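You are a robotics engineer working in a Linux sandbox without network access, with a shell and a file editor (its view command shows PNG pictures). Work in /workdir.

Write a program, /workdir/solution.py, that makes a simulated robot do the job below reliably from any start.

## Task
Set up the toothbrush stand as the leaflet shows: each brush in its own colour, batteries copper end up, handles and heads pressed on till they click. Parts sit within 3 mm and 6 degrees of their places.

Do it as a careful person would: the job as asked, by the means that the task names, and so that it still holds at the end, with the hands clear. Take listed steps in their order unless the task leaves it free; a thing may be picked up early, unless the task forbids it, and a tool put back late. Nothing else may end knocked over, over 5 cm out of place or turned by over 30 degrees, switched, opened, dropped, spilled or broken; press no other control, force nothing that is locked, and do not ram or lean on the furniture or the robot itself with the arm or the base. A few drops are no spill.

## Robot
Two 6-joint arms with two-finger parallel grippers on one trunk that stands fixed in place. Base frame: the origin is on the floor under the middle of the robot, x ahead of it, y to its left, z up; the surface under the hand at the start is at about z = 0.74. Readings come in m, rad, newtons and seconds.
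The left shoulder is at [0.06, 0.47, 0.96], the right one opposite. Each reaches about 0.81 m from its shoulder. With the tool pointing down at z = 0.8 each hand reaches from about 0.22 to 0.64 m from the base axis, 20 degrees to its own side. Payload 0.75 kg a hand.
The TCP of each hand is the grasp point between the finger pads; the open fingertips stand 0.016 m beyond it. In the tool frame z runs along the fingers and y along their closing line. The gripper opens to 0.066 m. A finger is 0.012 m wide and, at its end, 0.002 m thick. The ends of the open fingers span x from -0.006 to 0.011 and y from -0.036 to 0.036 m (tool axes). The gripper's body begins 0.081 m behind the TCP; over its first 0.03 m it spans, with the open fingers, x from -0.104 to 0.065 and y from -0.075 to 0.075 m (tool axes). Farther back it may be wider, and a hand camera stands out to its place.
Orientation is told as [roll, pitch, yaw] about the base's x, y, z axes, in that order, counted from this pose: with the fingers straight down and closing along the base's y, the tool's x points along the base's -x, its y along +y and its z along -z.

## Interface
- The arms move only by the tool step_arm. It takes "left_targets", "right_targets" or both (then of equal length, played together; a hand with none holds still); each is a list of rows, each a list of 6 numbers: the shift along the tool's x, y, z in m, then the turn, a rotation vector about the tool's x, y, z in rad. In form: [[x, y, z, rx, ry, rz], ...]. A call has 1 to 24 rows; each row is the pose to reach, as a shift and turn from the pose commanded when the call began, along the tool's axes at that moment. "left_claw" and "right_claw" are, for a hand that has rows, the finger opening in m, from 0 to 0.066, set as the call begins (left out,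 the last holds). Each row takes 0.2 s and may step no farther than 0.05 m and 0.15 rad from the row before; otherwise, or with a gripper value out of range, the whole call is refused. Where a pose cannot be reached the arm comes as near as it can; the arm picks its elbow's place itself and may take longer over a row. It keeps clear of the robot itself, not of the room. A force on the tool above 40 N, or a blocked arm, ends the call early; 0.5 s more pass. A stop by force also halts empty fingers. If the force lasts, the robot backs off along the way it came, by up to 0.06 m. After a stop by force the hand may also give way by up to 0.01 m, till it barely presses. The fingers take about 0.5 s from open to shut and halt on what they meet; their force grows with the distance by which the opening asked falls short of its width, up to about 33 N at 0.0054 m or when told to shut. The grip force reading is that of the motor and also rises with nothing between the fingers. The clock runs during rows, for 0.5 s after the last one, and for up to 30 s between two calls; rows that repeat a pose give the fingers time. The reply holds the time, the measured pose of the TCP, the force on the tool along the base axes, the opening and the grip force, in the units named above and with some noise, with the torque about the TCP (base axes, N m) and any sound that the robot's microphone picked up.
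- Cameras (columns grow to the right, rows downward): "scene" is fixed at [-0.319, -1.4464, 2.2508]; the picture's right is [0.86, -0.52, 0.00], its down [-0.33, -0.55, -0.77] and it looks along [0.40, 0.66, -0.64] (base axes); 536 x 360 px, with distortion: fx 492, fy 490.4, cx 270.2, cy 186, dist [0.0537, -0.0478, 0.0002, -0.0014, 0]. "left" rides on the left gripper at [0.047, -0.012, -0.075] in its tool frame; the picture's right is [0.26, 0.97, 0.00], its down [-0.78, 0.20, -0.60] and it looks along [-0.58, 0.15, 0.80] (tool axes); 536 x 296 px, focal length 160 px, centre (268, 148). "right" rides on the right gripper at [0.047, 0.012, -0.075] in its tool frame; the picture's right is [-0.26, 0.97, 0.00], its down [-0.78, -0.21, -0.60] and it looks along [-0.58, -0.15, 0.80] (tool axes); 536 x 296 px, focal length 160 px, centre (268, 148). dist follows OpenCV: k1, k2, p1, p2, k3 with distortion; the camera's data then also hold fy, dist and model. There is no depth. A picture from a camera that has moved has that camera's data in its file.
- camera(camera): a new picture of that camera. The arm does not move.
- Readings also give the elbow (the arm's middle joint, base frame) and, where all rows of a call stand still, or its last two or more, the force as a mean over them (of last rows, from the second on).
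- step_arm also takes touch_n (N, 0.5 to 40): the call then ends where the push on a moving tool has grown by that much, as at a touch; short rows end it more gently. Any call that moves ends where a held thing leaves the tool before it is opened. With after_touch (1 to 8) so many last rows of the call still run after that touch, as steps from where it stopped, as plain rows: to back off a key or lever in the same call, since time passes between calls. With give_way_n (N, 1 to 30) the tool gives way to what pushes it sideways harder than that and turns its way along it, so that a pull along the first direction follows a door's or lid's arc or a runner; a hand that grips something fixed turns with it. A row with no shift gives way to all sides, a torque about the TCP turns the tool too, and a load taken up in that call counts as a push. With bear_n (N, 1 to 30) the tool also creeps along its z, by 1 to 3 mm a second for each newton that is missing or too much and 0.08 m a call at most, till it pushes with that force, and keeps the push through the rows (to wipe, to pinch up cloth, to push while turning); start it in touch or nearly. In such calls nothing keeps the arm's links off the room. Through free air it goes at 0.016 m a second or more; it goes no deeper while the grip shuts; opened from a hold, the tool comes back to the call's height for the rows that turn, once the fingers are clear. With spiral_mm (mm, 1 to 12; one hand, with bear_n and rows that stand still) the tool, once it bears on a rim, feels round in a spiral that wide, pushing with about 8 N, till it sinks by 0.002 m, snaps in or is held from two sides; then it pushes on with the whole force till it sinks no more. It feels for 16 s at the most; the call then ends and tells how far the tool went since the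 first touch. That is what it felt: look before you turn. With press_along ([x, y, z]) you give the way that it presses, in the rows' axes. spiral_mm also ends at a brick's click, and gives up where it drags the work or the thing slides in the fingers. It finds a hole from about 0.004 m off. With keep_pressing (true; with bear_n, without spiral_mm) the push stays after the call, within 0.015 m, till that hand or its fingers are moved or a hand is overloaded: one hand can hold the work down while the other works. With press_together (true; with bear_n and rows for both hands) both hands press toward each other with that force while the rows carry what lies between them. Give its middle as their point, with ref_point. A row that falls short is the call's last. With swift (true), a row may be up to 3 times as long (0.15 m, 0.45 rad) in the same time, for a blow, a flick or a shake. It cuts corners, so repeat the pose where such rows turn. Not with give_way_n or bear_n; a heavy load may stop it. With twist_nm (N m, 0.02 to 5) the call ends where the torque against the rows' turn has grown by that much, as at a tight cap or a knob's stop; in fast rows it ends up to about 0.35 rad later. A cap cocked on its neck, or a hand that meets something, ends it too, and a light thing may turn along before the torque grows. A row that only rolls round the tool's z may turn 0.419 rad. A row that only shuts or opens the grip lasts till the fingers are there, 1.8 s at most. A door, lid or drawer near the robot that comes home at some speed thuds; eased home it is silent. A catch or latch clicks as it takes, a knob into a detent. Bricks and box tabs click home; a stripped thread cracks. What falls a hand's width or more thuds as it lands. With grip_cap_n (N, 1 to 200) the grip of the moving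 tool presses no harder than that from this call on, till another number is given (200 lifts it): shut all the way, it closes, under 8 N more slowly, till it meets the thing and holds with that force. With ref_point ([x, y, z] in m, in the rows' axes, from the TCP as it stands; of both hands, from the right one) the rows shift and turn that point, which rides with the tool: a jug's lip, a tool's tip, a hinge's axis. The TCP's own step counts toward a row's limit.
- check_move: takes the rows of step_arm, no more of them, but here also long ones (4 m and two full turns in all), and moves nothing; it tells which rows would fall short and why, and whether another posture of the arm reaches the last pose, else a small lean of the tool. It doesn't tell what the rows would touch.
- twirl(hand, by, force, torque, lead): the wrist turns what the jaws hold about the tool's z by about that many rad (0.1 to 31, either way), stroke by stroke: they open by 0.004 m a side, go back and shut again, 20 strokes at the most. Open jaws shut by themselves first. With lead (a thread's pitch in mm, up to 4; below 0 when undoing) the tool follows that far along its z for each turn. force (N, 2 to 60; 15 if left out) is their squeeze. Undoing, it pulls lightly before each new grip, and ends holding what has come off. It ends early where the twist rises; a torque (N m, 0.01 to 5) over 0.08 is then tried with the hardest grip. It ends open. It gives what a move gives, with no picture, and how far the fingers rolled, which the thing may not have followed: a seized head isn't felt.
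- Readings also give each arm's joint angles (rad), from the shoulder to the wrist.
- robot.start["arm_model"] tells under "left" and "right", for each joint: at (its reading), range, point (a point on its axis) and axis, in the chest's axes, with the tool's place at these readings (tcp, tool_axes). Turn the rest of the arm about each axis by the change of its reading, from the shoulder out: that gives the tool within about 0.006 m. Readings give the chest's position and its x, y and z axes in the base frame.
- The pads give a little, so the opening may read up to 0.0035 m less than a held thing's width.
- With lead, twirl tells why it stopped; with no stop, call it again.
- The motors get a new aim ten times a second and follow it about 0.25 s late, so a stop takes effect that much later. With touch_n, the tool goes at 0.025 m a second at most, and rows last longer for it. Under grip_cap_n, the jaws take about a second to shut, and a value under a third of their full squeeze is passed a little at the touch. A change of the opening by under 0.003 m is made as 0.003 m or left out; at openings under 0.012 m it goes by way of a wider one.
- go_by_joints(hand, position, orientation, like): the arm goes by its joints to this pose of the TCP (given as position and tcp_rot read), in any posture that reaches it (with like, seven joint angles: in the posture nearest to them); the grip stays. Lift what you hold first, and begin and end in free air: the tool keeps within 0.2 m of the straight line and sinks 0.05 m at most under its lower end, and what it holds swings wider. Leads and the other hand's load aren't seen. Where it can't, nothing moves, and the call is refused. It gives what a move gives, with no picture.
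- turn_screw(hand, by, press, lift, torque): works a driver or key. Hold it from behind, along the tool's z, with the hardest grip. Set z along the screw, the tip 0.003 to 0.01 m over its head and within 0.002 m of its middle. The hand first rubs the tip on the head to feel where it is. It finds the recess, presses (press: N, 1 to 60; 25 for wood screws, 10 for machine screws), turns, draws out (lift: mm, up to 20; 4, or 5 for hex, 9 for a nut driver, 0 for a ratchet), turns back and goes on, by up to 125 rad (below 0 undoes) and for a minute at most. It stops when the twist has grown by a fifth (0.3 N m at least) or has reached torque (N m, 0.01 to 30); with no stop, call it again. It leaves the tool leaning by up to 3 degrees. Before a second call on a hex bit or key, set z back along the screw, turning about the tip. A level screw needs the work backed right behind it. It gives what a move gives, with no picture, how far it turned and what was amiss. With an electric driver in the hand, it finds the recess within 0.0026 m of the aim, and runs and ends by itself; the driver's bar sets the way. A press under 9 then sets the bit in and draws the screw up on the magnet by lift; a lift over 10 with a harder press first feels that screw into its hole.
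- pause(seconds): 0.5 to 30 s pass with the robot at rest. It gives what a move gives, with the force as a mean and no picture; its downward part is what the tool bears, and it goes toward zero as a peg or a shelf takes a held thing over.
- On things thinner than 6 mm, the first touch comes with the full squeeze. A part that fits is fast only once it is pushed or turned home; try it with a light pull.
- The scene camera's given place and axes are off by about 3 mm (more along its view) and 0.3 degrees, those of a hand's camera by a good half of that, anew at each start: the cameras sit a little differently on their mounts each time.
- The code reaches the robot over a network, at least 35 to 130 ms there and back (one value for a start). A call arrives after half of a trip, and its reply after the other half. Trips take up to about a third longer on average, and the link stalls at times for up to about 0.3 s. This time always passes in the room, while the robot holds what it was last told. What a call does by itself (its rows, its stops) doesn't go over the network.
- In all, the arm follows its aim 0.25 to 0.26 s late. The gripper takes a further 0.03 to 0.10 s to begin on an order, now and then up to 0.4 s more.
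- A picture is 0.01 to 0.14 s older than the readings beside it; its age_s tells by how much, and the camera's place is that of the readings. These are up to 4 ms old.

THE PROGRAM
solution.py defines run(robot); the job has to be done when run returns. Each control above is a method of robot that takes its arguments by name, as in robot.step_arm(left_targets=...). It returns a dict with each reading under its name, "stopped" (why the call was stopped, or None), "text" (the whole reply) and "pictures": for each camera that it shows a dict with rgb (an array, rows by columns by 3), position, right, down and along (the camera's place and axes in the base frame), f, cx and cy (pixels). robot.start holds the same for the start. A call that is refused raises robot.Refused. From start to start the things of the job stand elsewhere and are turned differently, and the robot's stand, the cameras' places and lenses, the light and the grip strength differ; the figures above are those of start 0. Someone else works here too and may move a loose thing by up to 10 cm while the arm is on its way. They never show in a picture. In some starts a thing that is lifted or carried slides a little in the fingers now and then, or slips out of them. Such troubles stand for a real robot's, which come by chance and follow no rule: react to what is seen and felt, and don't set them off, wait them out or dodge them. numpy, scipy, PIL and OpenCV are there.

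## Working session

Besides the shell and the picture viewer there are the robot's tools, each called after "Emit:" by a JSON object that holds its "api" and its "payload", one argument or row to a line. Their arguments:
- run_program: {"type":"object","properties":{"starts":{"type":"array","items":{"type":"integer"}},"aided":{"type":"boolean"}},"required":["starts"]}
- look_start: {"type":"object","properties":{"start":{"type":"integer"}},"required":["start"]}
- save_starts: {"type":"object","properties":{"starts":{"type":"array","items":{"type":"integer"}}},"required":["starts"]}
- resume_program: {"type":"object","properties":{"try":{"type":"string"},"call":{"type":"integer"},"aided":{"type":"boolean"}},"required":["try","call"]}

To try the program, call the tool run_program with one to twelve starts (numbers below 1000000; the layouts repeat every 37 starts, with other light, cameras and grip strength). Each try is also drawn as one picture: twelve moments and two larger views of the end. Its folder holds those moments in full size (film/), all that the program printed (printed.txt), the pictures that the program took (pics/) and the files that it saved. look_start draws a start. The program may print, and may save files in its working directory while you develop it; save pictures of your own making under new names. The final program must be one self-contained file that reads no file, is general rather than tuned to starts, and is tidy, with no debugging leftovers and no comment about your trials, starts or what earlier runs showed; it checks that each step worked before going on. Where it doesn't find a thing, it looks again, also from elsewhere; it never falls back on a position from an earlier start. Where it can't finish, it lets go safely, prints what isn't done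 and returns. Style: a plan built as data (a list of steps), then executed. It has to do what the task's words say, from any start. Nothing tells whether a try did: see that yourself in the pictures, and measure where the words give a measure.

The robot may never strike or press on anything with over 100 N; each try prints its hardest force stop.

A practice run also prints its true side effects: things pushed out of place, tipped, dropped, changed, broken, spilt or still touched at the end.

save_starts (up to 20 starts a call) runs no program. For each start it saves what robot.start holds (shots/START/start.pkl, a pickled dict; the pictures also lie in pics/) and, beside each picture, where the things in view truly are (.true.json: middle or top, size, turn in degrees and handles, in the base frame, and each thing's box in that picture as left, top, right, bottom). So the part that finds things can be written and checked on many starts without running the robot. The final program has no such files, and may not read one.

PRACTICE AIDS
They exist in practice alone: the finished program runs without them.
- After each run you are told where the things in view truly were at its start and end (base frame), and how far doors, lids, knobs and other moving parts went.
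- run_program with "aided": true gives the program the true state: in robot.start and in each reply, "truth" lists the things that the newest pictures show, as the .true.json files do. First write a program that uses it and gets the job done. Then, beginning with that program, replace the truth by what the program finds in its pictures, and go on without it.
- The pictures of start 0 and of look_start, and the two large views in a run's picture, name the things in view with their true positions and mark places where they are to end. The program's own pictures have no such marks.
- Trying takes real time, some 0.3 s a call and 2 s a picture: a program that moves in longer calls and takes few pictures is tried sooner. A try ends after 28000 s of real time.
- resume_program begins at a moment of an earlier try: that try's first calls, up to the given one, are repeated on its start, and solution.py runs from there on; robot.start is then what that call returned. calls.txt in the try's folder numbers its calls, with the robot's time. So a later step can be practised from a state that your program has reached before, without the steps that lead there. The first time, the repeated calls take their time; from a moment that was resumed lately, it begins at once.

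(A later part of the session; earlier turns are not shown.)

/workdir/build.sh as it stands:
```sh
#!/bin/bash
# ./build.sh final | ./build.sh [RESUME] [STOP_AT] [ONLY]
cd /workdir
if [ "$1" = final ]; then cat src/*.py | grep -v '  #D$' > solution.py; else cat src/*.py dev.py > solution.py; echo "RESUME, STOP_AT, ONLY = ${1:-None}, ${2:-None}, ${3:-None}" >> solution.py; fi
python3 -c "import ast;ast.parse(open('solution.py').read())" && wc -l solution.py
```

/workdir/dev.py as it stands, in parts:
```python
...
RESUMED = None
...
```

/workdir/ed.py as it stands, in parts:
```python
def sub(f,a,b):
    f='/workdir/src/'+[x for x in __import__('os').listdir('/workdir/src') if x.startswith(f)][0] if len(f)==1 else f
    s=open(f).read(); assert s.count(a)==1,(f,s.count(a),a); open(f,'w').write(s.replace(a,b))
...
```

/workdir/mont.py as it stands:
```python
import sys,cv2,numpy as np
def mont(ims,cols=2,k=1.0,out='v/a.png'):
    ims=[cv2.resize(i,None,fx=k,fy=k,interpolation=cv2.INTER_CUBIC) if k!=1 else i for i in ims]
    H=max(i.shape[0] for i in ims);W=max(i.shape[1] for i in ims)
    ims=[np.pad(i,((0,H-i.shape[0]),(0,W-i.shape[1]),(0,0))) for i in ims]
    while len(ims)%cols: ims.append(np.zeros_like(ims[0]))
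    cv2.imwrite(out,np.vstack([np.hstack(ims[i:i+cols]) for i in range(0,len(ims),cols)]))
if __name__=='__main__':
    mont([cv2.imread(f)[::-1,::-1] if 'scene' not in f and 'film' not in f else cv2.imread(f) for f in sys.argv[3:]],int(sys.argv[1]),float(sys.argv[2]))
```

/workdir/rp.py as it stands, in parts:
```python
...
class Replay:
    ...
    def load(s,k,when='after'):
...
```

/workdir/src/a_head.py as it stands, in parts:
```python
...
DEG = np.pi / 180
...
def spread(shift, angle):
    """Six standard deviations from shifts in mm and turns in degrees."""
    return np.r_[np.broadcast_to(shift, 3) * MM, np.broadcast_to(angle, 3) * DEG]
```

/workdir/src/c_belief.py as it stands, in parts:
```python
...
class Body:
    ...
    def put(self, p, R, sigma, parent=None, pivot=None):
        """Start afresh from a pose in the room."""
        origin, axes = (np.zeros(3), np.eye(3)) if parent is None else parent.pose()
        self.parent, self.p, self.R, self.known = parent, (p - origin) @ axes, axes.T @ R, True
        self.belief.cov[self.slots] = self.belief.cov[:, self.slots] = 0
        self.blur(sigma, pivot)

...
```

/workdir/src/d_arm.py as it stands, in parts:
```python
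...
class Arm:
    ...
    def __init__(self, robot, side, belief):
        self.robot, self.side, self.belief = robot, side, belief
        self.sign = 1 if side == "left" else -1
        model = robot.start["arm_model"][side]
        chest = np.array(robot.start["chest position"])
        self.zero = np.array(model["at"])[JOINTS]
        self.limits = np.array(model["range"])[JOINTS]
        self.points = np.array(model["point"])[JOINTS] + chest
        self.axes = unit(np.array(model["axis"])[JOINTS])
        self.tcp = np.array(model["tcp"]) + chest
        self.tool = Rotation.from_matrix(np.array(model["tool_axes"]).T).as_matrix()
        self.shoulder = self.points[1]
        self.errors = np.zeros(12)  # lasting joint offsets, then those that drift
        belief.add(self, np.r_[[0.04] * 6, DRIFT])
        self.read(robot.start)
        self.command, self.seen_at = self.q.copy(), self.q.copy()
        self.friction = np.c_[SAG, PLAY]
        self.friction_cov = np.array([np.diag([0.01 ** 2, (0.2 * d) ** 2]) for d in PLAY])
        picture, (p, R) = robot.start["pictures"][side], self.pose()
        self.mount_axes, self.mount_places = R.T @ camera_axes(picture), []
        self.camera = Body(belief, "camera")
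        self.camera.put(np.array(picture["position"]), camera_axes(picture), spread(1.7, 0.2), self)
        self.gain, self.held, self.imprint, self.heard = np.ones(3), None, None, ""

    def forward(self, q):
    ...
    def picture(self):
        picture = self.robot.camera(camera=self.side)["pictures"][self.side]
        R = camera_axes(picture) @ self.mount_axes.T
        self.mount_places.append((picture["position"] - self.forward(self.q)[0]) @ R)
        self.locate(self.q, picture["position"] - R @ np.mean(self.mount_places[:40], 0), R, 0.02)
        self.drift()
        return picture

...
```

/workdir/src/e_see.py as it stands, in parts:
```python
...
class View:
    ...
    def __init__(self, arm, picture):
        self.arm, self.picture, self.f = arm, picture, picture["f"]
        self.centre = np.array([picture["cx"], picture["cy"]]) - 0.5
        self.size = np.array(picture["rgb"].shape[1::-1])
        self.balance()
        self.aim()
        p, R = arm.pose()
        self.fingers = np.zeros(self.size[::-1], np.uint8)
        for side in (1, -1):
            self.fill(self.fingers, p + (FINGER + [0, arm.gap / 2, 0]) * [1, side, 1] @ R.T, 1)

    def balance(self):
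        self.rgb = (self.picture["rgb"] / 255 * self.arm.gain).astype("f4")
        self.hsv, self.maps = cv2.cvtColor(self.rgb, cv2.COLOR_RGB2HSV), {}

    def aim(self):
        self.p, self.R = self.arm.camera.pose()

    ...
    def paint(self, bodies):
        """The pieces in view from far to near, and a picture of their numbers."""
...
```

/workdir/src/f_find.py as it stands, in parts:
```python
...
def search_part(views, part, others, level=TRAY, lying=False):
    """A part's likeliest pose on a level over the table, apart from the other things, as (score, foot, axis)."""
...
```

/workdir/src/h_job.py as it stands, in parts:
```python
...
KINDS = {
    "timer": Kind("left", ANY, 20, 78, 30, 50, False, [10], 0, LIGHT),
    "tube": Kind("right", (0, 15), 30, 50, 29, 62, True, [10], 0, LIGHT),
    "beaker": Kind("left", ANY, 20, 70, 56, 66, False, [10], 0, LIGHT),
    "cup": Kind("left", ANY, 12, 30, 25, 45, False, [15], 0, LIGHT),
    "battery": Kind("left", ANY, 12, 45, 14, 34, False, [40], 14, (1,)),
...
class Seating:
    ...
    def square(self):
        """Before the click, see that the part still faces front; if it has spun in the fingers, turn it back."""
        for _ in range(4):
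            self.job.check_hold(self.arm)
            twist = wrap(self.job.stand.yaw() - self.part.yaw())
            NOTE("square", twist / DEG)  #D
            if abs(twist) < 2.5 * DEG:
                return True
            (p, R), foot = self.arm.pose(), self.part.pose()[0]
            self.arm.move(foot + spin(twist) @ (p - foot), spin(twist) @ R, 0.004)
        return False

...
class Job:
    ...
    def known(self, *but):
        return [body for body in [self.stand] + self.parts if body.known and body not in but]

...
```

```bash
cd /workdir && cat dev.py j.py n.sh rq.py rp.py ed.py; awk '/== fit head yellow/,/== park/' runs/033_start99/notes.txt | cut -c1-220
```

```text
import pickle, traceback, time
LOG = dict(calls=[], snaps=[], notes=[], pics=0)
def NOTE(*a):
    f = lambda x: np.round(x, 3 if np.abs(x).max() < 2 and np.ndim(x) == 0 or np.abs(x).max() < 1 else 1).tolist() if isinstance(x, (np.ndarray, float, list)) and len(np.ravel(x)) else x
    LOG["notes"].append("%d " % len(LOG["calls"]) + " ".join(str(f(x)) for x in a))
def _state(job):
    al = [job.stand] + job.parts + [a.camera for a in job.arms.values()]
    par = lambda b: None if b.parent is None else b.parent.side if isinstance(b.parent, Arm) else al.index(b.parent)
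    return dict(sunk={i: getattr(b, "sunk", -1) for i, b in enumerate(al)}, bodies=[(b.p, b.R, par(b), b.known, b.match, b.shown) for b in al], arms={s: (a.q, a.errors, a.gap, a.gain) for s, a in job.arms.items()})
def SNAP(job, view):
    LOG["snaps"].append(dict(call=len(LOG["calls"]), pic=view.picture["n"], side=view.arm.side, before=_state(job), cov=job.belief.cov.astype("f4") if KEEP_COV else None))
def SEEN(job, view):
    LOG["snaps"][-1]["after"] = _state(job)
    bad = ["%s %.2f/%d" % (b.name, b.match, b.shown) for b in job.known() if b.shown > 20 and b.match < 0.45]
    if bad: NOTE("   snap", len(LOG["snaps"]) - 1, "poor:", "; ".join(bad))
KEEP_COV = True
class Spy:
    def __init__(s, robot): s.r = robot; s.start = robot.start; s.Refused = robot.Refused
    def __getattr__(s, name):
        def call(**k):
            r = getattr(s.r, name)(**k)
            if name == "camera":
                LOG["pics"] += 1; r["pictures"][k["camera"]]["n"] = LOG["pics"]
            LOG["calls"].append((name, {a: b for a, b in k.items() if "targets" not in a}, {a: b for a, b in r.items() if a not in ("pictures", "text")}))
            if r.get("stopped"): NOTE("STOP", r["stopped"])
            t = r.get("text", "")
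            if "heard" in r: NOTE("HEARD", r["heard"])
            for w in ("short by",):
                if w in t: NOTE("TEXT", t[max(0, t.find(w) - 60):t.find(w) + 80].replace("\n", " ")); break
            return r
        return call
_send = Arm.send
def _logged_send(self, commands, claw=None, **o):
    q0 = self.q; c0 = self.command; t = _send(self, commands, claw, **o)
    LOG.setdefault("sends", []).append((len(LOG["calls"]), self.side, q0, c0, self.command, self.q, self.friction.copy(), self.reply[self.side + "_contact_force"], self.reply[self.side + "_torque"], commands[max(-len(commands), -3)]))
    return t
Arm.send = _logged_send
import io, os, glob, types
class _P(pickle.Pickler):
    def persistent_id(s, o):
        if isinstance(o, Spy): return "robot"
        if isinstance(o, type) and globals().get(o.__name__) is o and o.__module__ == Body.__module__: return o.__name__
class _U(pickle.Unpickler):
    def persistent_load(s, n): return s.robot if n == "robot" else globals()[n]
def CHECKPOINT(job, *step):
    NOTE("==", *step); f = io.BytesIO(); _P(f).dump(job); LOG.setdefault("points", {})[len(LOG["calls"])] = (step, f.getvalue())
    if step == STOP_AT: raise Stop()
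    LOG["step"] = step
RESUMED = None
class Stop(Exception): pass
_run = run
def run(robot):
    global RESUMED, PLAN
    t = time.time(); spy = Spy(robot); LOG["start"] = dict(robot.start)
    if RESUME:
        old = pickle.load(open(sorted(glob.glob("/workdir/runs/%s*" % RESUME[0]))[-1] + "/log.pkl", "rb"))
        step, blob = old["points"][RESUME[1]]; u = _U(io.BytesIO(blob)); u.robot = spy; RESUMED = u.load()
        for b in [RESUMED.stand] + RESUMED.parts: b.pieces = pieces_of(b.kind, b.colour); b.__dict__.setdefault("rolled", False); b.__dict__.setdefault("sunk", 0.011 if b.kind in ("battery", "tube") or b.parent else -1)
        PLAN = PLAN[PLAN.index(step):]; spy.start = LOG["start"] = old["start"]; LOG["calls"] = [("old", {}, {})] * RESUME[1]
        if ONLY: PLAN = ONLY
    try:
        _run(spy)
    except Stop:
        pass
    except Exception:
        NOTE(traceback.format_exc()[-900:]); print(traceback.format_exc()[-200:])
    if "truth" in LOG["start"]:
        LOG["end"] = robot.camera(camera="scene")["truth"]; LOG["pics"] += 1
    NOTE("real", time.time() - t, "cpu", time.process_time())
    pickle.dump(LOG, open("log.pkl", "wb")); open("notes.txt", "w").write("\n".join(LOG["notes"]) + "\n")
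_cp = CHECKPOINT
def CHECKPOINT(job, *step):
    _cp(job, *step)
    if step == ("park", "left") and "truth" in LOG["start"]:
        arm = job.arms["left"]; s = job.stand
        job.travel(arm, s.p + s.R @ np.array([-0.038, -0.015, 0.245]), tool_axes(s.yaw() - np.pi / 2, 25 * DEG), OPEN); arm.picture()
DROPS = None
_fo = Arm.follow
def _dropping_follow(self, path, claw=None, force=None, **o):
    part = self.held
    if DROPS and part and part.kind in DROPS and force is None and len(path) > 2:
        mode = DROPS[part.kind]; lift = len(path) < 6
        if (mode == 0) == lift:
            del DROPS[part.kind]; n = len(path) if lift else int(len(path) * mode)
            _fo(self, path[:n]); NOTE("TEXT forced drop", part.name, mode, part.pose()[0])
            self.grip(self.gap + 0.014); self.grip(0.0)
    return _fo(self, path, claw, force, **o)
Arm.follow = _dropping_follow
_run2 = run
def run(robot):
    global DROPS
    if os.path.exists("/workdir/DROP"):
        rng = np.random.default_rng(int(robot.start["pictures"]["left"]["rgb"].sum()))
        kinds = open("/workdir/DROP").read().split()
        DROPS = {k: rng.choice([0, 0.35, 0.45, 0.5, 0.6]) for k in rng.choice(kinds[1:], int(kinds[0]), replace=False)}
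    _run2(robot)
"summary of runs: j.py RUN"
import pickle,glob,sys,numpy as np,re,collections
Z=dict(timer=798.5,tube=818.5,beaker=796.5,cup=777.5,battery=785,handle=842,head=913)
def local(lists):
    out={}; stray=[]
    for n,T in enumerate(lists):
        S=[t for t in T if 'stand' in t['name']]
        if not S: continue
        S=S[0]; a=np.radians(S['yaw']+90); R=np.array([[np.cos(a),np.sin(a)],[-np.sin(a),np.cos(a)]])
        for t in T:
            k=t['name'].split()[-1]
            if k not in Z: continue
            p=R@(np.array(t['centre'][:2])-S['centre'][:2])*1e3
            G={'timer':[(32,90)],'tube':[(32,5)],'beaker':[(30,-88)]}.get(k,[(-38-2*(k=='head'),y) for y in (97.5,32.5,-32.5,-97.5)])
            d,i=min((np.hypot(*(p-g)),i) for i,g in enumerate(G)); dz=t['centre'][2]*1e3-Z[k]
            if d>20:
                if n==0 and t['tilt']>5: stray.append('%s LYING %s'%(k,t['centre']))
                continue
            dy=(t['yaw']-S['yaw']+180)%360-180 if k in('tube','handle','head') else 0
            out.setdefault((k,i),(d,dy,dz,t['tilt'],n))
    bad=['%s%d:%.1f/%+d/z%+.0f/t%d(age%d)'%(*k,*v) for k,v in out.items() if v[0]>2.4 or abs(v[1])>3 or abs(v[2])>1.6 or v[3]>2]
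    return '%d/19 max %.1fmm yaw'%(len(out),max([v[0] for v in out.values()]+[0]))+' '+','.join('%+d'%out[k][1] for k in sorted(out) if k[0] in('tube','handle','head'))+' '+' '.join(bad+stray)
for d in sorted(glob.glob('/workdir/runs/%s*'%sys.argv[1])):
    try: L=pickle.load(open(d+'/log.pkl','rb'))
    except Exception as e: print(d,e); continue
    N=L['notes']; print(d.split('/')[-1],*L.get('step'),N[-1].split()[0],'| NOT DONE' if 'Not done' in open(d+'/printed.txt').read() else '|',local([L['end']]+[c[2].get('truth',[]) for c in L['calls'][::-1]]) if 'end' in L else '')
    pk=[];cur=None
    for n in N:
        w=n.split()+['','']
        if w[1]=='==': cur=[w[3][:3] if w[2]=='fit' else w[2],0]; pk.append(cur)
        if w[1] in('hover','stroke'): cur[1]+=1
    print('   tries',' '.join('%s%d'%tuple(x) for x in pk if x[1]>1),'| slips',' '.join('%s,%s@%s'%(*n.split()[-2:],n.split()[0]) for n in dict((tuple(n.split()[-2:]),n) for n in N[::-1] if n.split()[1:2]==['slip'] and np.hypot(*map(float,n.split()[-2:]))>1.9).values())[:200],
      '| fronts',' '.join('%.2f,%d@%s'%(*map(float,n.split()[-2:]),n.split()[0]) for n in N if n.split()[1:2]==['front'] and (abs(float(n.split()[-1]))>4.5 or float(n.split()[-2])<.5))[:200])
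    for n in N:
        if re.search('STOP|TEXT|HEARD (?!snap)|TROUBLE|Error',n): print('   ',n[:120])
#!/bin/bash
# n.sh RUN from to [grep -v pattern]
d=$(ls -d /workdir/runs/${1/./}* | tail -1); awk -v a=${2:-0} -v b=${3:-99999} '($1>=a && $1<=b) || $1 !~ /^[0-9]+$/' $d/notes.txt | cut -c1-150 | grep -Ev "${4:-zzzz}"
"rq.py BATCH mode s:k ... refit and draw"
from rp import *
ims=[];Rs={}
for a in sys.argv[3:]:
    s,k=a.split(':'); R=Rs.setdefault(s,None) or Replay('%s_start%s'%(sys.argv[1],s)); Rs[s]=R
    if k[0]=='c': k=[i for i,sn in enumerate(R.L['snaps']) if sn['call']<=int(k[1:])][-1]
    v=R.load(int(k),'before' if 'F' in sys.argv[2] else 'after')
    if 'F' in sys.argv[2]: v.fit(R.job.known())
    im=draw(v,R.job.known(),*{'w':(1.25,None),'m':(2,(100,70,436,296)),'z':(4,(188,130,348,296))}[sys.argv[2][0]]); cv2.putText(im,'%s c%d'%(a,R.L['snaps'][int(k)]['call']),(3,14),0,.5,(0,255,255)); ims.append(im)
mont(ims,3 if len(ims)>4 or len(ims)==3 else 2)
"replay tools: python3 rp.py RUN k1 k2 ... draws snapshots"
import pickle,types,glob,time,sys,os
for f in sorted(glob.glob('/workdir/src/*.py')): exec(''.join(l for l in open(f) if not l.endswith('  #D\n')))
from mont import mont
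from PIL import Image
def rundir(r): return sorted(glob.glob('/workdir/runs/%s'%r) or glob.glob('/workdir/runs/%s*'%r))[-1] if r!='.' else sorted(glob.glob('/workdir/runs/*'))[-1]
class Replay:
    def __init__(s,r):
        s.dir=rundir(r); s.L=pickle.load(open(s.dir+'/log.pkl','rb')); s.job=Job(types.SimpleNamespace(start=s.L['start']))
        s.pics=[f for f in sorted(glob.glob(s.dir+'/pics/*.png'),key=lambda f:int(os.path.basename(f).split('_')[0])) if not os.path.basename(f).startswith('000')]
    def load(s,k,when='after'):
        sn=s.L['snaps'][k]; job=s.job; st=sn.get(when,sn['before']); al=[job.stand]+job.parts+[a.camera for a in job.arms.values()]
        for a in job.arms.values(): a.q,a.errors,a.gap,a.gain=st['arms'][a.side]; a.held=None
        for b,(p,R,par,kn,m,sh) in zip(al,st['bodies']):
            b.p,b.R,b.known,b.match,b.shown=p,R,kn,m,sh; b.parent=None if par is None else job.arms[par] if isinstance(par,str) else al[par]
            if isinstance(par,str) and b.kind!='camera': job.arms[par].held=b
        for i,x in st.get('sunk',{}).items(): al[i].sunk=x
        if sn['cov'] is not None: job.belief.cov=sn['cov'].astype(float)+1e-12*np.eye(len(sn['cov']))
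        pic=dict(s.L['start']['pictures'][sn['side']]); pic['rgb']=np.array(Image.open(s.pics[sn['pic']-1-s.L['pics']]).convert('RGB'))
        return View(job.arms[sn['side']],pic)
def draw(v,bodies,k=2,crop=None):
    im=cv2.resize(v.picture['rgb'][...,::-1],None,fx=k,fy=k,interpolation=cv2.INTER_CUBIC); v.aim()
    for b,pc,X,uv,n in v.outlines(bodies):
        out,clear=v.edges(pc.colour,uv,n,2)
        for q,o,c in zip(uv,out,clear): cv2.circle(im,tuple(np.rint((q+.5)*k-.5).astype(int)),0 if k<4 else 1,(255,255,255) if k<4 else (255,255,0) if c and abs(o)<1.3 else (0,0,255) if c else (255,0,255),-1)
    im=im[::-1,::-1]
    if crop: im=im[int(crop[1]*k):int(crop[3]*k),int(crop[0]*k):int(crop[2]*k)]
    return im.copy()
if __name__=='__main__':
    R=Replay(sys.argv[1]); mode=sys.argv[2]; ims=[]
    for k in sys.argv[3:]:
        if k[0]=='c': k=[i for i,sn in enumerate(R.L['snaps']) if sn['call']<=int(k[1:])][-1]
        v=R.load(int(k)); im=draw(v,R.job.known(),*{'w':(1.25,None),'m':(2,(100,70,436,296)),'z':(4,(188,130,348,296))}[mode]); cv2.putText(im,'%s c%d'%(k,R.L['snaps'][int(k)]['call']),(3,14),0,.5,(0,255,255)); ims.append(im)
    mont(ims,3 if len(ims)>4 or len(ims)==3 else 2)
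def sub(f,a,b):
    f='/workdir/src/'+[x for x in __import__('os').listdir('/workdir/src') if x.startswith(f)][0] if len(f)==1 else f
    s=open(f).read(); assert s.count(a)==1,(f,s.count(a),a); open(f,'w').write(s.replace(a,b))
def between(f,a,b,new):
    f='/workdir/src/'+[x for x in __import__('os').listdir('/workdir/src') if x.startswith(f)][0] if len(f)==1 else f
    s=open(f).read(); i=s.index(a); j=s.index(b,i) if b else len(s); open(f,'w').write(s[:i]+new+s[j:])
566 == fit head yellow
566 grip yellow head [1.5, 0.0, 0.0, 0.0]
568 expect yellow head 0.909 0.518
568 over [-5.9, -8.0, 23.0]
570 expect yellow head 0.74 0.488
570 over [-1.2, 1.9, 3.3]
572 approach miss [1.3, 1.0, -3.2]
574 approach miss [-0.3, 0.2, 1.2]
575 gap 0.013 31.8
578 slip 0.81275517 -0.5 -1
578 front yellow head 0.825 -2.0
578 held [4.6, -0.0, 19.0] -0.57 0.78
580 slip 0.85823274 0.0 0
580    snap 198 poor: tube 0.11/62
580 front yellow head 0.827 0.0
580 held [4.6, 0.0, 19.0] -0.533 0.709
584 slip 0.88639116 0.0 0
584 front yellow head 0.835 0.0
584 held [4.5, 0.1, 19.0] -0.62 0.596
584 hover [0.8, 0.3, 21.8] 0.596
585 down [-0.2, 0.6, 10.9] [0.0, 0.0, 0.0]
586 slip 0.14182082 0.0 0
586    snap 200 poor: yellow head 0.41/200
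586 front yellow head 0.62 -24.0
586 held [4.5, 0.0, 19.0] -0.47 0.406
586 square 22.9
588 slip 0.7571716 0.0 0
588 front yellow head 0.669 -3.0
588 held [4.5, 0.1, 18.9] -0.326 0.588
588 square 1.966
590 push 4 [1.1, 0.2, 3.6] [-0.8, -3.0, 15.2] 
591 HEARD snap
591 push 8 [1.2, 0.5, -0.2] [5.0, 6.2, 20.3] snap
594 placed yellow head [-38.8, -97.1, 134.2] 0.588
594 == park right
```

```bash
cd /workdir && cat z9.py; python3 - <<'E'
import pickle,glob
L=pickle.load(open(glob.glob('runs/033_start99*')[-1]+'/log.pkl','rb'))
for i,c in enumerate(L['calls']):
    if 574<=i<=596:
        T=c[2].get('truth',[])
        print(i+1,c[0],[(t['name'],[round(x*1e3,1) for x in t['centre']],t['yaw'],t['tilt']) for t in T if ('yellow' in t['name'] or 'stand' in t['name']) ] if c[0]=='camera' else '')
E
python3 rq.py 033 z 99:c584 99:c586 99:c588 99:c594
```

```text
import pickle,sys,glob,numpy as np
L=pickle.load(open(glob.glob('runs/%s*'%sys.argv[1])[-1]+'/log.pkl','rb')); at=np.array(eval(sys.argv[2])); last=None
for i,c in enumerate(L['calls']):
    T=c[2].get('truth') or []
    s=sorted((t['name'].split()[-1],t['yaw'],round(t['centre'][2]*1e3)) for t in T if np.hypot(*(np.array(t['centre'][:2])-at))<.008 and 'batt' not in t['name'].split()[-1])
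    if s and s!=last and i>int(sys.argv[3]): print(i+1,c[0],s); last=s
575 step_arm 
576 camera [('toothbrush stand', [321.0, 15.0, 755.0], -72.0, 0)]
577 step_arm 
578 camera [('toothbrush stand', [321.0, 15.0, 755.0], -72.0, 0)]
579 step_arm 
580 camera [('toothbrush stand', [321.0, 15.0, 755.0], -72.0, 0)]
581 step_arm 
582 step_arm 
583 step_arm 
584 camera [('toothbrush stand', [321.0, 15.0, 755.0], -72.0, 0)]
585 step_arm 
586 camera [('toothbrush stand', [321.0, 15.0, 755.0], -72.0, 0)]
587 step_arm 
588 camera [('toothbrush stand', [321.0, 15.0, 755.0], -72.0, 0)]
589 step_arm 
590 step_arm 
591 step_arm 
592 step_arm 
593 step_arm 
594 step_arm 
595 step_arm 
596 step_arm 
597 camera [('toothbrush stand', [321.0, 15.0, 755.0], -72.0, 0)]
```

View /workdir/v/a.png

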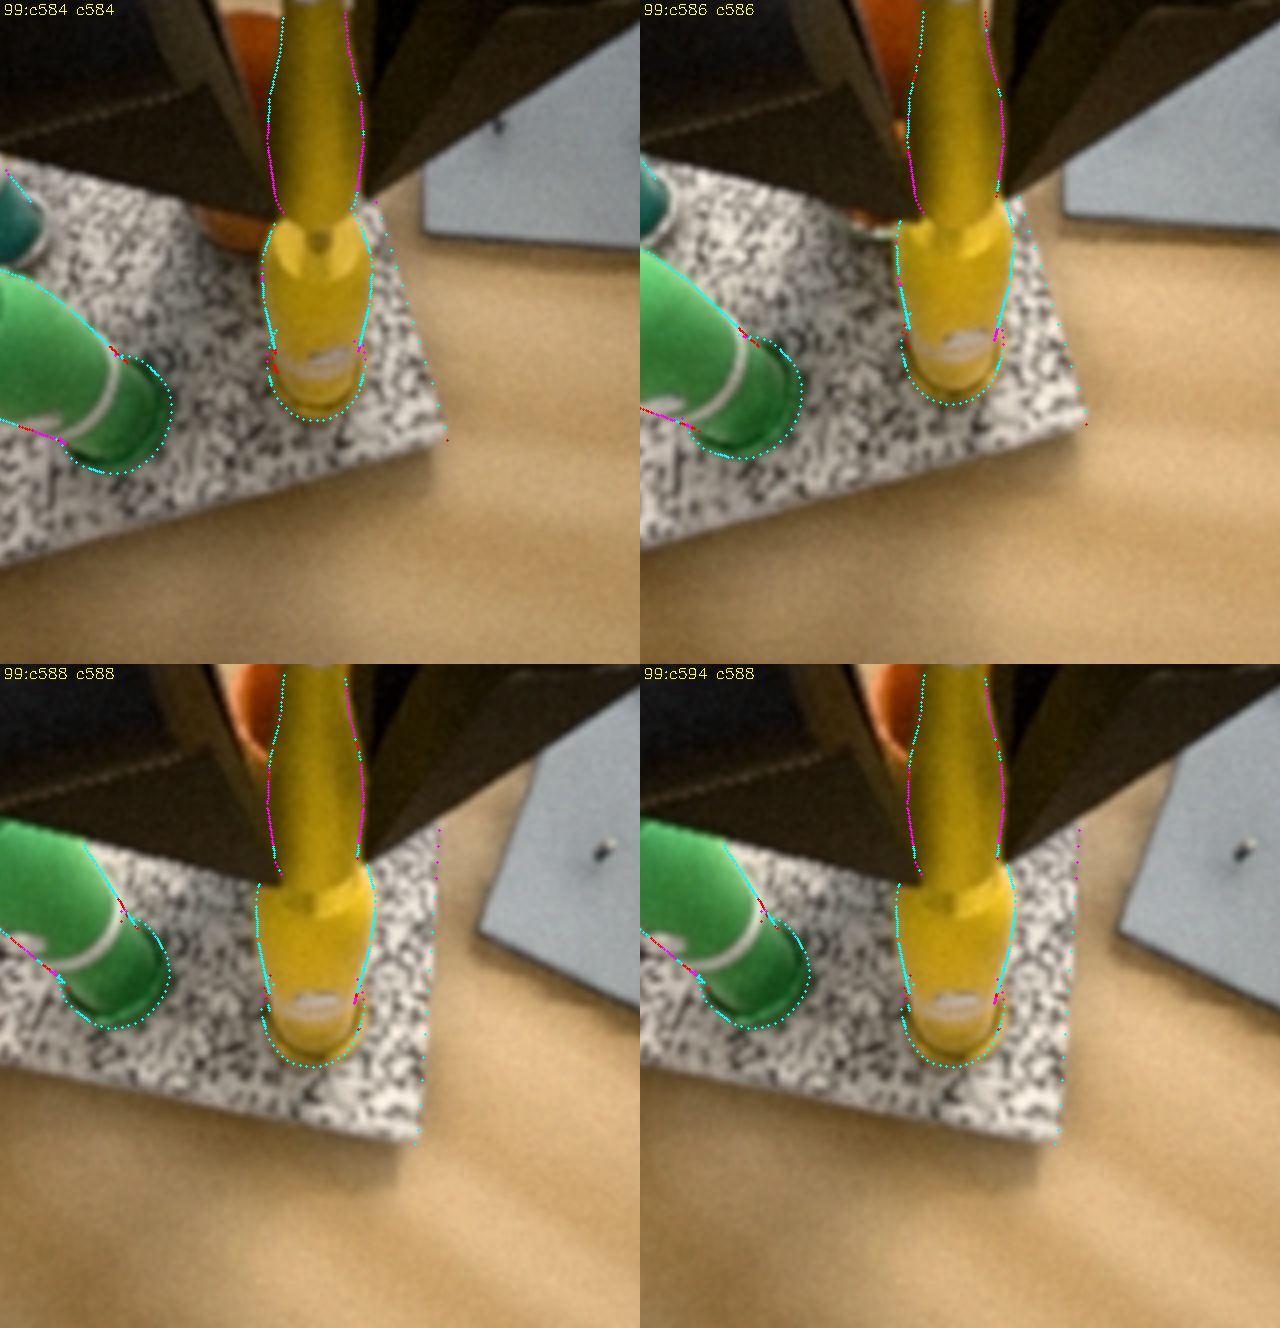

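```bash
cd /workdir && python3 - <<'E'
import pickle,glob,numpy as np
L=pickle.load(open(glob.glob('runs/033_start99*')[-1]+'/log.pkl','rb'))
for i,c in enumerate(L['calls']):
    if 574<=i<=600 and c[0]=='camera':
        T=c[2].get('truth',[])
        print(i+1,[(t['name'].split()[-1],[round(x*1e3,1) for x in t['centre']],t['yaw'],t['tilt']) for t in T if np.hypot(t['centre'][0]-.315,t['centre'][1]+.09)<.03 ])
E
```

```text
576 [('cup', [315.0, -89.0, 777.0], -96.0, 0), ('battery', [315.0, -89.0, 785.0], -80.0, 0)]
578 [('cup', [315.0, -89.0, 777.0], -96.0, 0), ('battery', [315.0, -89.0, 785.0], -80.0, 0)]
580 [('cup', [315.0, -89.0, 777.0], -96.0, 0), ('battery', [315.0, -89.0, 785.0], -80.0, 0)]
584 [('cup', [315.0, -89.0, 777.0], -96.0, 0), ('battery', [315.0, -89.0, 785.0], -80.0, 0)]
586 [('cup', [315.0, -89.0, 777.0], -96.0, 0), ('battery', [315.0, -89.0, 785.0], -80.0, 1)]
588 [('cup', [315.0, -88.0, 778.0], -82.0, 1), ('battery', [316.0, -89.0, 785.0], -66.0, 1)]
597 [('cup', [315.0, -89.0, 777.0], -82.0, 0), ('battery', [316.0, -89.0, 785.0], -66.0, 0)]
```

```bash
cd /workdir && ls runs | sed 's/_start.*//' | uniq -c | tail -20; cat > z11.py <<'E'
from rp import *
for d in sorted(glob.glob('/workdir/runs/02[2-8]*')+glob.glob('/workdir/runs/03*')):
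    try: R=Replay(os.path.basename(d))
    except Exception as e: continue
    pts=R.L.get('points',{}); steps=sorted(pts)
    s=[c for c in steps if pts[c][0]==('survey','left')]
    if not s: continue
    c0=s[0]; c1=([c for c in steps if c>c0]+[9999])[0]
    out=[]
    for side in 'left','right':
        sl=[]
        for k,sn in enumerate(R.L['snaps']):
            if sn['call']<c0 and sn['side']==side and len(sl)<4:
                v=R.load(k); slab=cv2.erode((v.paint(R.job.known())[1]==0).astype('u1'),np.ones((7,7))); px=v.picture['rgb'][slab>0]
                if len(px)>300: sl.append(px.mean())
        out.append(np.round(sl).astype(int).tolist()); out.append(int(np.percentile(R.L['start']['pictures'][side]['rgb'].max(2),75)))
    ks=[k for k,sn in enumerate(R.L['snaps']) if c0<sn['call']<=c1]
    v=R.load(ks[0]); p75=np.percentile(v.picture['rgb'].max(2),75)
    sc=[float(n.split()[3]) for n in R.L['notes'] if n.split()[1:3]==['found','battery'] and c0<int(n.split()[0])<=c1][:4]
    print(os.path.basename(d),out,int(p75),sc)
E
python3 z11.py
```

```text
      1 014
      1 015
      1 016
      1 017
      6 018
      1 019
      8 020
      3 021
     12 022
     12 023
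     12 024
     12 025
     12 026
      8 027
      8 028
      8 029
      1 030
     12 031
      1 032
     10 033
022_start14 [[161, 151, 159, 147], 162, [151, 146, 122, 147], 166] 139 [0.23, 0.23, 0.23, 0.23]
022_start15 [[147, 132, 141, 135], 145, [154, 159, 138, 134], 163] 139 [0.64, 0.61, 0.23, 0.23]
022_start16 [[199, 200, 202, 187], 216, [177, 192, 162, 164], 199] 172 [0.16, 0.16, 0.16, 0.16]
022_start17 [[116, 115, 108, 115], 153, [114, 112, 103, 107], 156] 143 [0.27, 0.27, 0.27, 0.27]
022_start18 [[138, 129, 132, 139], 165, [134, 132, 143, 146], 194] 130 [0.1, 0.1, 0.1, 0.1]
022_start19 [[142, 142, 128, 122], 187, [126, 108, 104, 106], 194] 173 [0.17, 0.17, 0.17, 0.17]
022_start21 [[155, 147, 148, 144], 183, [147, 131, 133, 131], 182] 169 [0.58, 0.23, 0.23, 0.23]
022_start22 [[123, 136, 125, 121], 166, [110, 115, 102, 105], 167] 158 [0.61, 0.58, 0.24, 0.24]
022_start23 [[176, 183, 157, 180], 183, [157, 169, 160, 160], 194] 142 [0.16, 0.16, 0.16, 0.16]
022_start24 [[152, 164, 143, 164], 170, [155, 147, 134, 135], 172] 141 [0.55, 0.52, 0.14, 0.14]
022_start25 [[144, 161, 155, 157], 189, [165, 162, 147, 153], 203] 179 [0.27, 0.27, 0.27, 0.27]
022_start26 [[139, 127, 131, 124], 182, [151, 151, 143, 149], 203] 154 [0.15, 0.15, 0.15, 0.15]
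023_start29 [[135, 145, 143, 142], 160, [147, 131, 157, 148], 174] 141 [0.6, 0.6, 0.22, 0.22]
023_start30 [[127, 132, 126, 129], 159, [114, 126, 121, 117], 160] 158 [0.56, 0.54, 0.22, 0.22]
023_start31 [[157, 136, 138, 135], 166, [131, 132, 119, 138], 155] 141 [0.55, 0.53, 0.24, 0.24]
023_start32 [[149, 146, 146, 145], 159, [154, 156, 128, 157], 184] 152 [0.2, 0.2, 0.2, 0.2]
023_start33 [[178, 155, 155, 149], 154, [176, 150, 158, 159], 200] 127 [0.23, 0.23, 0.23, 0.23]
023_start34 [[113, 113, 118, 120], 143, [108, 118, 107, 110], 162] 121 [0.45, 0.33, 0.33, 0.33]
023_start35 [[131, 129, 125, 130], 184, [125, 110, 113, 102], 170] 178 [0.22, 0.22, 0.22, 0.22]
023_start36 [[154, 171, 174, 152], 162, [183, 160, 161, 162], 196] 140 [0.22, 0.22, 0.22, 0.22]
023_start37 [[143, 146, 149, 158], 145, [134, 122, 129, 134], 181] 123 [0.35, 0.35, 0.35, 0.35]
023_start51 [[185, 185, 192, 189], 208, [179, 173, 149, 191], 176] 176 [0.37, 0.37, 0.37, 0.37]
023_start52 [[143, 133, 129, 129], 197, [124, 143, 122, 122], 182] 141 [0.55, 0.53, 0.22, 0.22]
023_start54 [[163, 142, 130, 149], 182, [126, 107, 107, 99], 144] 158 [0.24, 0.24, 0.24, 0.24]
024_start39 [[150, 167, 168, 171], 194, [133, 135, 133, 135], 178] 177 [0.55, 0.15, 0.15, 0.15]
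024_start42 [[168, 133, 135, 140], 152, [159, 151, 143, 134], 191] 107 [0.43, 0.18, 0.18, 0.18]
024_start45 [[184, 176, 181, 184], 189, [159, 160, 150, 138], 172] 119 [0.54, 0.47, 0.16, 0.16]
024_start46 [[115, 117, 99, 106], 148, [109, 131, 109, 101], 131] 121 [0.14, 0.14, 0.14, 0.14]
024_start53 [[145, 162, 153, 153], 145, [153, 158, 134, 140], 170] 135 [0.19, 0.19, 0.19, 0.19]
024_start55 [[99, 111, 98, 105], 180, [103, 101, 83, 88], 156] 148 [0.18, 0.18, 0.18, 0.18]
024_start56 [[143, 137, 114, 126], 144, [120, 124, 102, 104], 167] 139 [0.21, 0.21, 0.21, 0.21]
024_start57 [[144, 130, 125, 138], 152, [168, 167, 138, 136], 198] 124 [0.24, 0.24, 0.24, 0.24]
024_start61 [[145, 149, 143, 147], 197, [143, 143, 153, 123], 188] 158 [0.6, 0.21, 0.21, 0.21]
024_start63 [[146, 154, 143, 144], 222, [137, 146, 126, 125], 183] 178 [0.18, 0.18, 0.18, 0.18]
024_start64 [[123, 137, 129, 132], 172, [131, 125, 123, 116], 181] 162 [0.22, 0.22, 0.22, 0.22]
024_start65 [[172, 156, 155, 141], 174, [160, 159, 160, 152], 213] 152 [0.56, 0.53, 0.27, 0.27]
025_start29 [[135, 141, 136, 144], 160, [153, 137, 138, 155], 174] 137 [0.64, 0.62, 0.61, 0.58]
025_start52 [[144, 133, 130, 129], 197, [126, 143, 121, 122], 182] 141 [0.52, 0.61, 0.43, 0.14]
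025_start53 [[145, 163, 153, 153], 145, [153, 158, 137, 142], 170] 135 [0.32, 0.32, 0.32, 0.32]
025_start57 [[144, 131, 125, 138], 152, [168, 167, 134, 136], 198] 127 [0.62, 0.62, 0.61, 0.58]
025_start64 [[123, 138, 129, 132], 172, [131, 124, 122, 117], 181] 162 [0.61, 0.6, 0.54, 0.5]
025_start65 [[172, 156, 155, 141], 174, [161, 159, 159, 151], 213] 152 [0.67, 0.65, 0.57, 0.47]
025_start66 [[159, 134, 121, 154], 177, [150, 147, 153, 142], 201] 139 [0.59, 0.57, 0.26, 0.26]
025_start67 [[127, 131, 119, 121], 156, [111, 104, 101, 98], 160] 137 [0.54, 0.72, 0.49, 0.24]
025_start68 [[183, 197, 169, 166], 200, [174, 157, 132, 156], 192] 158 [0.58, 0.58, 0.56, 0.56]
025_start69 [[148, 141, 141, 119], 169, [135, 130, 115, 118], 176] 172 [0.66, 0.59, 0.58, 0.53]
025_start70 [[120, 109, 102, 113], 159, [130, 132, 113, 119], 169] 125 [0.29, 0.29, 0.29, 0.29]
025_start71 [[145, 158, 144, 135], 165, [143, 135, 130, 121], 180] 151 [0.55, 0.54, 0.48, 0.47]
027_start0 [[200, 202, 191, 165], 201, [162, 166, 157, 165], 163] 142 [0.64, 0.56, 0.56, 0.41]
027_start1 [[140, 138, 133, 141], 152, [151, 131, 134, 158], 213] 125 [0.65, 0.65, 0.59, 0.57]
027_start2 [[151, 141, 137, 137], 158, [152, 145, 133, 132], 188] 146 [0.69, 0.62, 0.61, 0.59]
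027_start3 [[166, 162, 166, 165], 207, [185, 175, 145, 170], 205] 162 [0.59, 0.55, 0.25, 0.25]
027_start4 [[172, 169, 142, 177], 181, [178, 164, 163, 154], 198] 117 [0.68, 0.67, 0.59, 0.58]
027_start5 [[156, 170, 143, 163], 164, [150, 150, 146, 140], 195] 158 [0.64, 0.63, 0.63, 0.6]
027_start6 [[130, 147, 122, 136], 170, [117, 125, 105, 105], 156] 148 [0.71, 0.66, 0.63, 0.6]
027_start7 [[82, 78, 86, 84], 158, [84, 85, 78, 75], 145] 124 [0.2, 0.2, 0.2, 0.2]
028_start0 [[200, 203, 192, 165], 201, [162, 167, 157, 165], 163] 143 [0.64, 0.6, 0.55, 0.45]
028_start1 [[140, 138, 133, 141], 152, [151, 131, 133, 157], 213] 124 [0.65, 0.65, 0.6, 0.6]
028_start2 [[152, 141, 137, 138], 158, [153, 145, 134, 132], 188] 146 [0.69, 0.63, 0.63, 0.62]
028_start3 [[166, 161, 165, 164], 207, [185, 174, 146, 170], 205] 161 [0.57, 0.54, 0.24, 0.24]
028_start4 [[172, 169, 142, 177], 181, [178, 164, 162, 155], 198] 117 [0.69, 0.68, 0.58, 0.56]
028_start5 [[156, 170, 143, 163], 164, [150, 150, 145, 141], 195] 159 [0.65, 0.63, 0.61, 0.61]
028_start6 [[130, 146, 120, 136], 170, [116, 126, 104, 106], 156] 147 [0.72, 0.66, 0.66, 0.63]
028_start7 [[83, 78, 87, 85], 158, [83, 85, 78, 74], 145] 125 [0.56, 0.18, 0.18, 0.18]
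031_start80 [[108, 107, 122, 113], 147, [132, 119, 121, 109], 177] 128 [0.19, 0.19, 0.19, 0.19]
031_start81 [[99, 105, 99, 98], 153, [115, 99, 90, 94], 181] 141 [0.68, 0.64, 0.6, 0.57]
031_start82 [[183, 180, 177, 189], 207, [182, 170, 174, 153], 171] 153 [0.62, 0.61, 0.55, 0.49]
031_start83 [[131, 158, 132, 142], 177, [143, 160, 131, 144], 183] 145 [0.64, 0.58, 0.56, 0.54]
031_start84 [[143, 132, 136, 131], 176, [142, 147, 141, 132], 187] 158 [0.7, 0.7, 0.63, 0.56]
031_start85 [[151, 152, 144, 156], 187, [180, 185, 180, 157], 191] 151 [0.66, 0.64, 0.63, 0.59]
031_start86 [[135, 148, 157, 139], 153, [105, 100, 112, 109], 143] 151 [0.6, 0.55, 0.54, 0.52]
031_start87 [[142, 137, 137, 126], 176, [126, 125, 110, 120], 160] 133 [0.66, 0.64, 0.6, 0.59]
031_start88 [[165, 157, 156, 155], 186, [190, 166, 150, 172], 205] 158 [0.64, 0.62, 0.53, 0.52]
031_start89 [[142, 128, 129, 128], 150, [128, 118, 116, 111], 174] 138 [0.53, 0.51, 0.3, 0.3]
031_start90 [[210, 231, 190, 220], 248, [179, 176, 164, 169], 172] 212 [0.58, 0.57, 0.5, 0.42]
031_start91 [[189, 185, 177, 186], 200, [192, 180, 185, 160], 207] 164 [0.54, 0.53, 0.49, 0.48]
033_start112 [[139, 142, 126, 134], 152, [166, 158, 124, 141], 208] 133 [0.66, 0.65, 0.59, 0.56]
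033_start89 [[142, 127, 128, 128], 150, [128, 117, 116, 112], 174] 138 [0.56, 0.49, 0.16, 0.16]
033_start92 [[158, 163, 162, 150], 202, [170, 165, 154, 175], 206] 156 [0.64, 0.64, 0.56, 0.55]
033_start93 [[130, 120, 106, 101], 149, [133, 139, 124, 122], 192] 151 [0.62, 0.58, 0.53, 0.5]
033_start94 [[86, 74, 81, 79], 83, [187, 182, 171, 179], 228] 65 [0.33, 0.33, 0.33, 0.33]
033_start95 [[98, 106, 91, 96], 140, [82, 88, 78, 72], 172] 126 [0.49, 0.48, 0.24, 0.24]
033_start96 [[153, 152, 120, 127], 152, [139, 135, 134, 138], 208] 159 [0.69, 0.68, 0.65, 0.61]
033_start97 [[155, 177, 148, 151], 174, [178, 179, 159, 154], 179] 126 [0.67, 0.63, 0.62, 0.59]
033_start98 [[180, 185, 150, 189], 152, [157, 179, 175, 163], 196] 147 [0.58, 0.57, 0.53, 0.52]
033_start99 [[133, 147, 127, 139], 164, [123, 136, 119, 121], 155] 135 [0.35, 0.35, 0.35, 0.35]
```

```bash
cd /workdir && python3 - <<'E'
from ed import *
sub('d','''        self.gain, self.held, self.imprint, self.heard = np.ones(3), None, None, ""
''','''        self.exposure, self.gain = np.percentile(picture["rgb"].max(2), 75) / 0.68, np.ones(3)
        self.held, self.imprint, self.heard = None, None, ""
''')
sub('e','''        self.balance()
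        self.aim()
''','''        self.rgb = (picture["rgb"] / arm.exposure * arm.gain).astype("f4")
        self.hsv, self.maps = cv2.cvtColor(self.rgb, cv2.COLOR_RGB2HSV), {}
        self.aim()
''')
sub('e','''    def balance(self):
        self.rgb = (self.picture["rgb"] / 255 * self.arm.gain).astype("f4")
        self.hsv, self.maps = cv2.cvtColor(self.rgb, cv2.COLOR_RGB2HSV), {}

''','')
E
grep -n "balance" src/*.py dev.py rp.py; cat > z12.py <<'E'
from rp import *
for r in sys.argv[1:]:
    R=Replay(r); pts=R.L['points']; steps=sorted(pts); out=[]
    for side in 'left','right':
        c0=[c for c in steps if pts[c][0]==('survey',side)][0]; c1=([c for c in steps if c>c0]+[9999])[0]
        ks=[k for k,sn in enumerate(R.L['snaps']) if c0<sn['call']<=c1]
        ks=list({R.L['snaps'][k]['pic']:k for k in ks}.values())[:3]
        ex=R.job.arms[side].exposure
        for e in 255,ex:
            R.job.arms[side].exposure=e
            import copy
            views=[]
            for k in ks:
                v=R.load(k); views.append(v)
            parts=[p for p in R.job.parts if KINDS[p.kind].hand==side]
            for p in parts: p.known=False
            sc=[]
            for p in parts:
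                s,f,_=search_part(views,p,R.job.known(p)); sc.append('%.2f'%s)
                if s>.38: p.put(f,np.eye(3),spread(1,1))
            print(r,side,int(e),' '.join(sc))
E
python3 z12.py 033_start94 031_start90 033_start95 027_start7 033_start99 031_start91
```

```text
033_start94 left 255 0.87 0.70 0.85 0.87 0.64 0.79 0.37 0.37 0.37 0.37
033_start94 left 122 0.87 0.88 0.91 0.91 0.89 0.80 0.65 0.63 0.61 0.60
033_start94 right 255 0.71 0.80 0.81 0.84 0.70 0.52 0.56 0.62 0.65
033_start94 right 335 0.71 0.80 0.81 0.84 0.70 0.52 0.56 0.62 0.65
031_start90 left 255 0.90 0.86 0.90 0.91 0.89 0.83 0.57 0.54 0.52 0.51
031_start90 left 364 0.90 0.86 0.90 0.91 0.88 0.83 0.64 0.59 0.58 0.57
031_start90 right 255 0.69 0.80 0.82 0.84 0.71 0.54 0.51 0.61 0.58
031_start90 right 252 0.69 0.80 0.82 0.84 0.71 0.54 0.51 0.61 0.58
033_start95 left 255 0.88 0.90 0.91 0.91 0.91 0.91 0.65 0.65 0.64 0.48
033_start95 left 205 0.88 0.90 0.91 0.91 0.91 0.91 0.74 0.70 0.67 0.51
033_start95 right 255 0.73 0.84 0.82 0.86 0.80 0.58 0.56 0.70 0.79
033_start95 right 252 0.73 0.84 0.82 0.86 0.80 0.58 0.56 0.70 0.79
027_start7 left 255 0.87 0.90 0.91 0.91 0.91 0.88 0.72 0.69 0.67 0.66
027_start7 left 232 0.87 0.90 0.91 0.91 0.91 0.88 0.73 0.68 0.67 0.65
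027_start7 right 255 0.67 0.81 0.79 0.84 0.76 0.58 0.60 0.64 0.67
027_start7 right 213 0.67 0.81 0.80 0.84 0.76 0.58 0.60 0.65 0.67
033_start99 left 255 0.89 0.88 0.90 0.91 0.89 0.88 0.68 0.65 0.64 0.64
033_start99 left 241 0.89 0.88 0.90 0.91 0.90 0.88 0.68 0.65 0.64 0.63
033_start99 right 255 0.69 0.80 0.80 0.83 0.69 0.56 0.56 0.64 0.58
033_start99 right 227 0.69 0.80 0.80 0.83 0.69 0.56 0.56 0.64 0.58
031_start91 left 255 0.89 0.87 0.90 0.91 0.88 0.86 0.54 0.53 0.51 0.51
031_start91 left 294 0.89 0.87 0.90 0.91 0.88 0.86 0.58 0.57 0.56 0.53
031_start91 right 255 0.69 0.79 0.83 0.82 0.69 0.58 0.56 0.62 0.61
031_start91 right 304 0.69 0.79 0.83 0.82 0.69 0.58 0.56 0.62 0.61
```

```bash
cd /workdir && for d in runs/033*; do awk '/== fit/{k=$4} $2=="square"{printf "%s%.1f ", substr(k,1,2), $3} END{print ""}' $d/notes.txt; done; python3 j.py 033 | grep start
```

```text
ha0.3 ha0.9 ha0.2 ha0.5 he-0.1 he-0.1 he-0.0 he0.0 
ha-0.1 ha0.4 ha-0.1 ha0.3 he0.2 he0.1 he0.2 he0.4 
ha0.1 ha-0.8 ha-0.3 ha0.3 he1.8 he-0.4 he-0.2 he0.2 
ha-0.1 ha-2.1 ha-0.3 ha0.2 he-0.4 he2.0 he-0.0 he0.1 

ha0.2 ha-0.0 ha-0.5 ha2.5 ha-0.2 he-0.1 he-0.3 he-0.4 he-0.1 
ha0.2 ha-0.3 ha-0.2 ha0.4 he-1.0 he0.1 he-0.1 he-0.1 
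ha0.0 ha-1.1 ha0.0 ha0.3 he-1.8 he-0.9 he0.9 he0.2 
ha-0.1 ha0.1 ha0.1 ha0.4 he0.1 he1.5 he-0.0 he1.1 
ha-0.4 ha-0.1 ha0.2 ha0.8 he-0.5 he-0.3 he0.1 he22.9 he2.0 
033_start112 park left 622 | 19/19 max 2.0mm yaw +0,+0,-1,-1,-2,-1,+1,+0,-1 
033_start89 park left 621 | 19/19 max 1.7mm yaw +0,+0,+0,+0,+0,+0,-1,+0,+0 
033_start92 park left 615 | 19/19 max 1.8mm yaw +0,-1,+0,-1,-2,+0,+2,+0,+0 
033_start93 park left 607 | 19/19 max 1.3mm yaw +3,+3,+1,-2,+1,+0,+1,+1,+1 
033_start94 survey left 110 | NOT DONE 0/19 max 0.0mm yaw  
033_start95 park left 622 | 19/19 max 2.1mm yaw -1,-1,+1,+0,-1,+0,+1,+0,+1 
033_start96 park left 619 | 19/19 max 1.6mm yaw +2,+0,+1,+1,+1,+2,+0,+1,+1 
033_start97 park left 605 | 19/19 max 1.3mm yaw +0,+0,-1,+0,+0,+1,+0,-1,+0 
033_start98 park left 583 | 19/19 max 1.9mm yaw +1,+0,-1,-1,-1,-2,+1,+1,+0 
033_start99 park left 598 | 19/19 max 2.0mm yaw +2,+1,+2,+13,+0,+0,+0,-2,+1 handle3:0.5/+13/z+0/t0(age0)
```

```bash
cd /workdir && python3 - <<'E'
from ed import *
sub('h','''        """Before the click, see that the part still faces front; if it has spun in the fingers, turn it back."""
''','''        """Before the click, see that the part has not spun in the fingers; turn a handle back where it is.

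        A head that is turned on the shaft takes the handle along, so it has to come off again.
        """
''')
sub('h','''            if abs(twist) < 2.5 * DEG:
                return True
''','''            if abs(twist) < 2.5 * DEG or self.part.kind == "head":
                return abs(twist) < 3.5 * DEG
''')
sub('dev.py','''        for b in [RESUMED.stand]''','''        for a in RESUMED.arms.values(): a.__dict__.setdefault("exposure", 255)
        for b in [RESUMED.stand]''')
E
./build.sh "('033_start99',566)"
```

```text
1703 solution.py
```

Emit:
{"api": "resume_program", "payload": {
  "try": "033_start99",
  "call": 566,
  "aided": true
}}

```text
start 99: the program ran to its end; ended at 948 s after 40 calls; force stops 0; side effects: none; picture: runs/034_start99/film.png
truly, at the start (base frame, m): toothbrush stand middle [0.573, 0.066, 0.755], turned -84.0 degrees; sand timer middle [0.712, 0.369, 0.79], turned -81.0 degrees; mint toothpaste tube middle [0.633, -0.253, 0.81], turned -89.0 degrees; rinsing beaker middle [0.694, 0.482, 0.788], turned -81.0 degrees; battery cup middle [0.599, 0.379, 0.769], turned -81.0 degrees; toothbrush battery middle [0.49, 0.49, 0.773], turned -81.0 degrees; battery cup middle [0.579, 0.505, 0.769], turned -81.0 degrees; toothbrush battery middle [0.5, 0.427, 0.773], turned -81.0 degrees; battery cup middle [0.61, 0.316, 0.769], turned -81.0 degrees; toothbrush battery middle [0.51, 0.364, 0.773], turned -81.0 degrees; battery cup middle [0.589, 0.442, 0.769], turned -81.0 degrees; toothbrush battery middle [0.521, 0.301, 0.773], turned -81.0 degrees; brush handle middle [0.528, -0.222, 0.8], turned -89.0 degrees; brush head middle [0.423, -0.352, 0.785], turned -89.0 degrees; brush handle middle [0.53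, -0.35, 0.8], turned -89.0 degrees; brush head middle [0.422, -0.288, 0.785], turned -89.0 degrees
truly, at the end (base frame, m): toothbrush stand middle [0.321, 0.015, 0.755], turned -72.0 degrees; sand timer middle [0.324, 0.111, 0.798], turned -48.0 degrees; mint toothpaste tube middle [0.35, 0.03, 0.818], turned -71.0 degrees; rinsing beaker middle [0.377, -0.059, 0.796], turned -153.0 degrees; battery cup middle [0.295, -0.027, 0.777], turned -73.0 degrees; battery cup middle [0.315, -0.089, 0.777], turned -96.0 degrees; brush handle middle [0.255, 0.096, 0.842], turned -70.0 degrees; brush head middle [0.253, 0.095, 0.913], turned -72.0 degrees; brush handle middle [0.275, 0.035, 0.842], turned -71.0 degrees; brush head middle [0.273, 0.034, 0.913], turned -72.0 degrees; brush handle middle [0.296, -0.027, 0.842], turned -70.0 degrees; brush head middle [0.294, -0.028, 0.913], turned -72.0 degrees; brush handle middle [0.315, -0.089, 0.842], turned -73.0 degrees; brush head middle [0.313, -0.09, 0.913], turned -70.0 degrees; brush board middle [0.533, -0.254, 0.752], turned -89.0 degrees; battery board middle [0.613, 0.413, 0.75], turned -81.0 degrees
```

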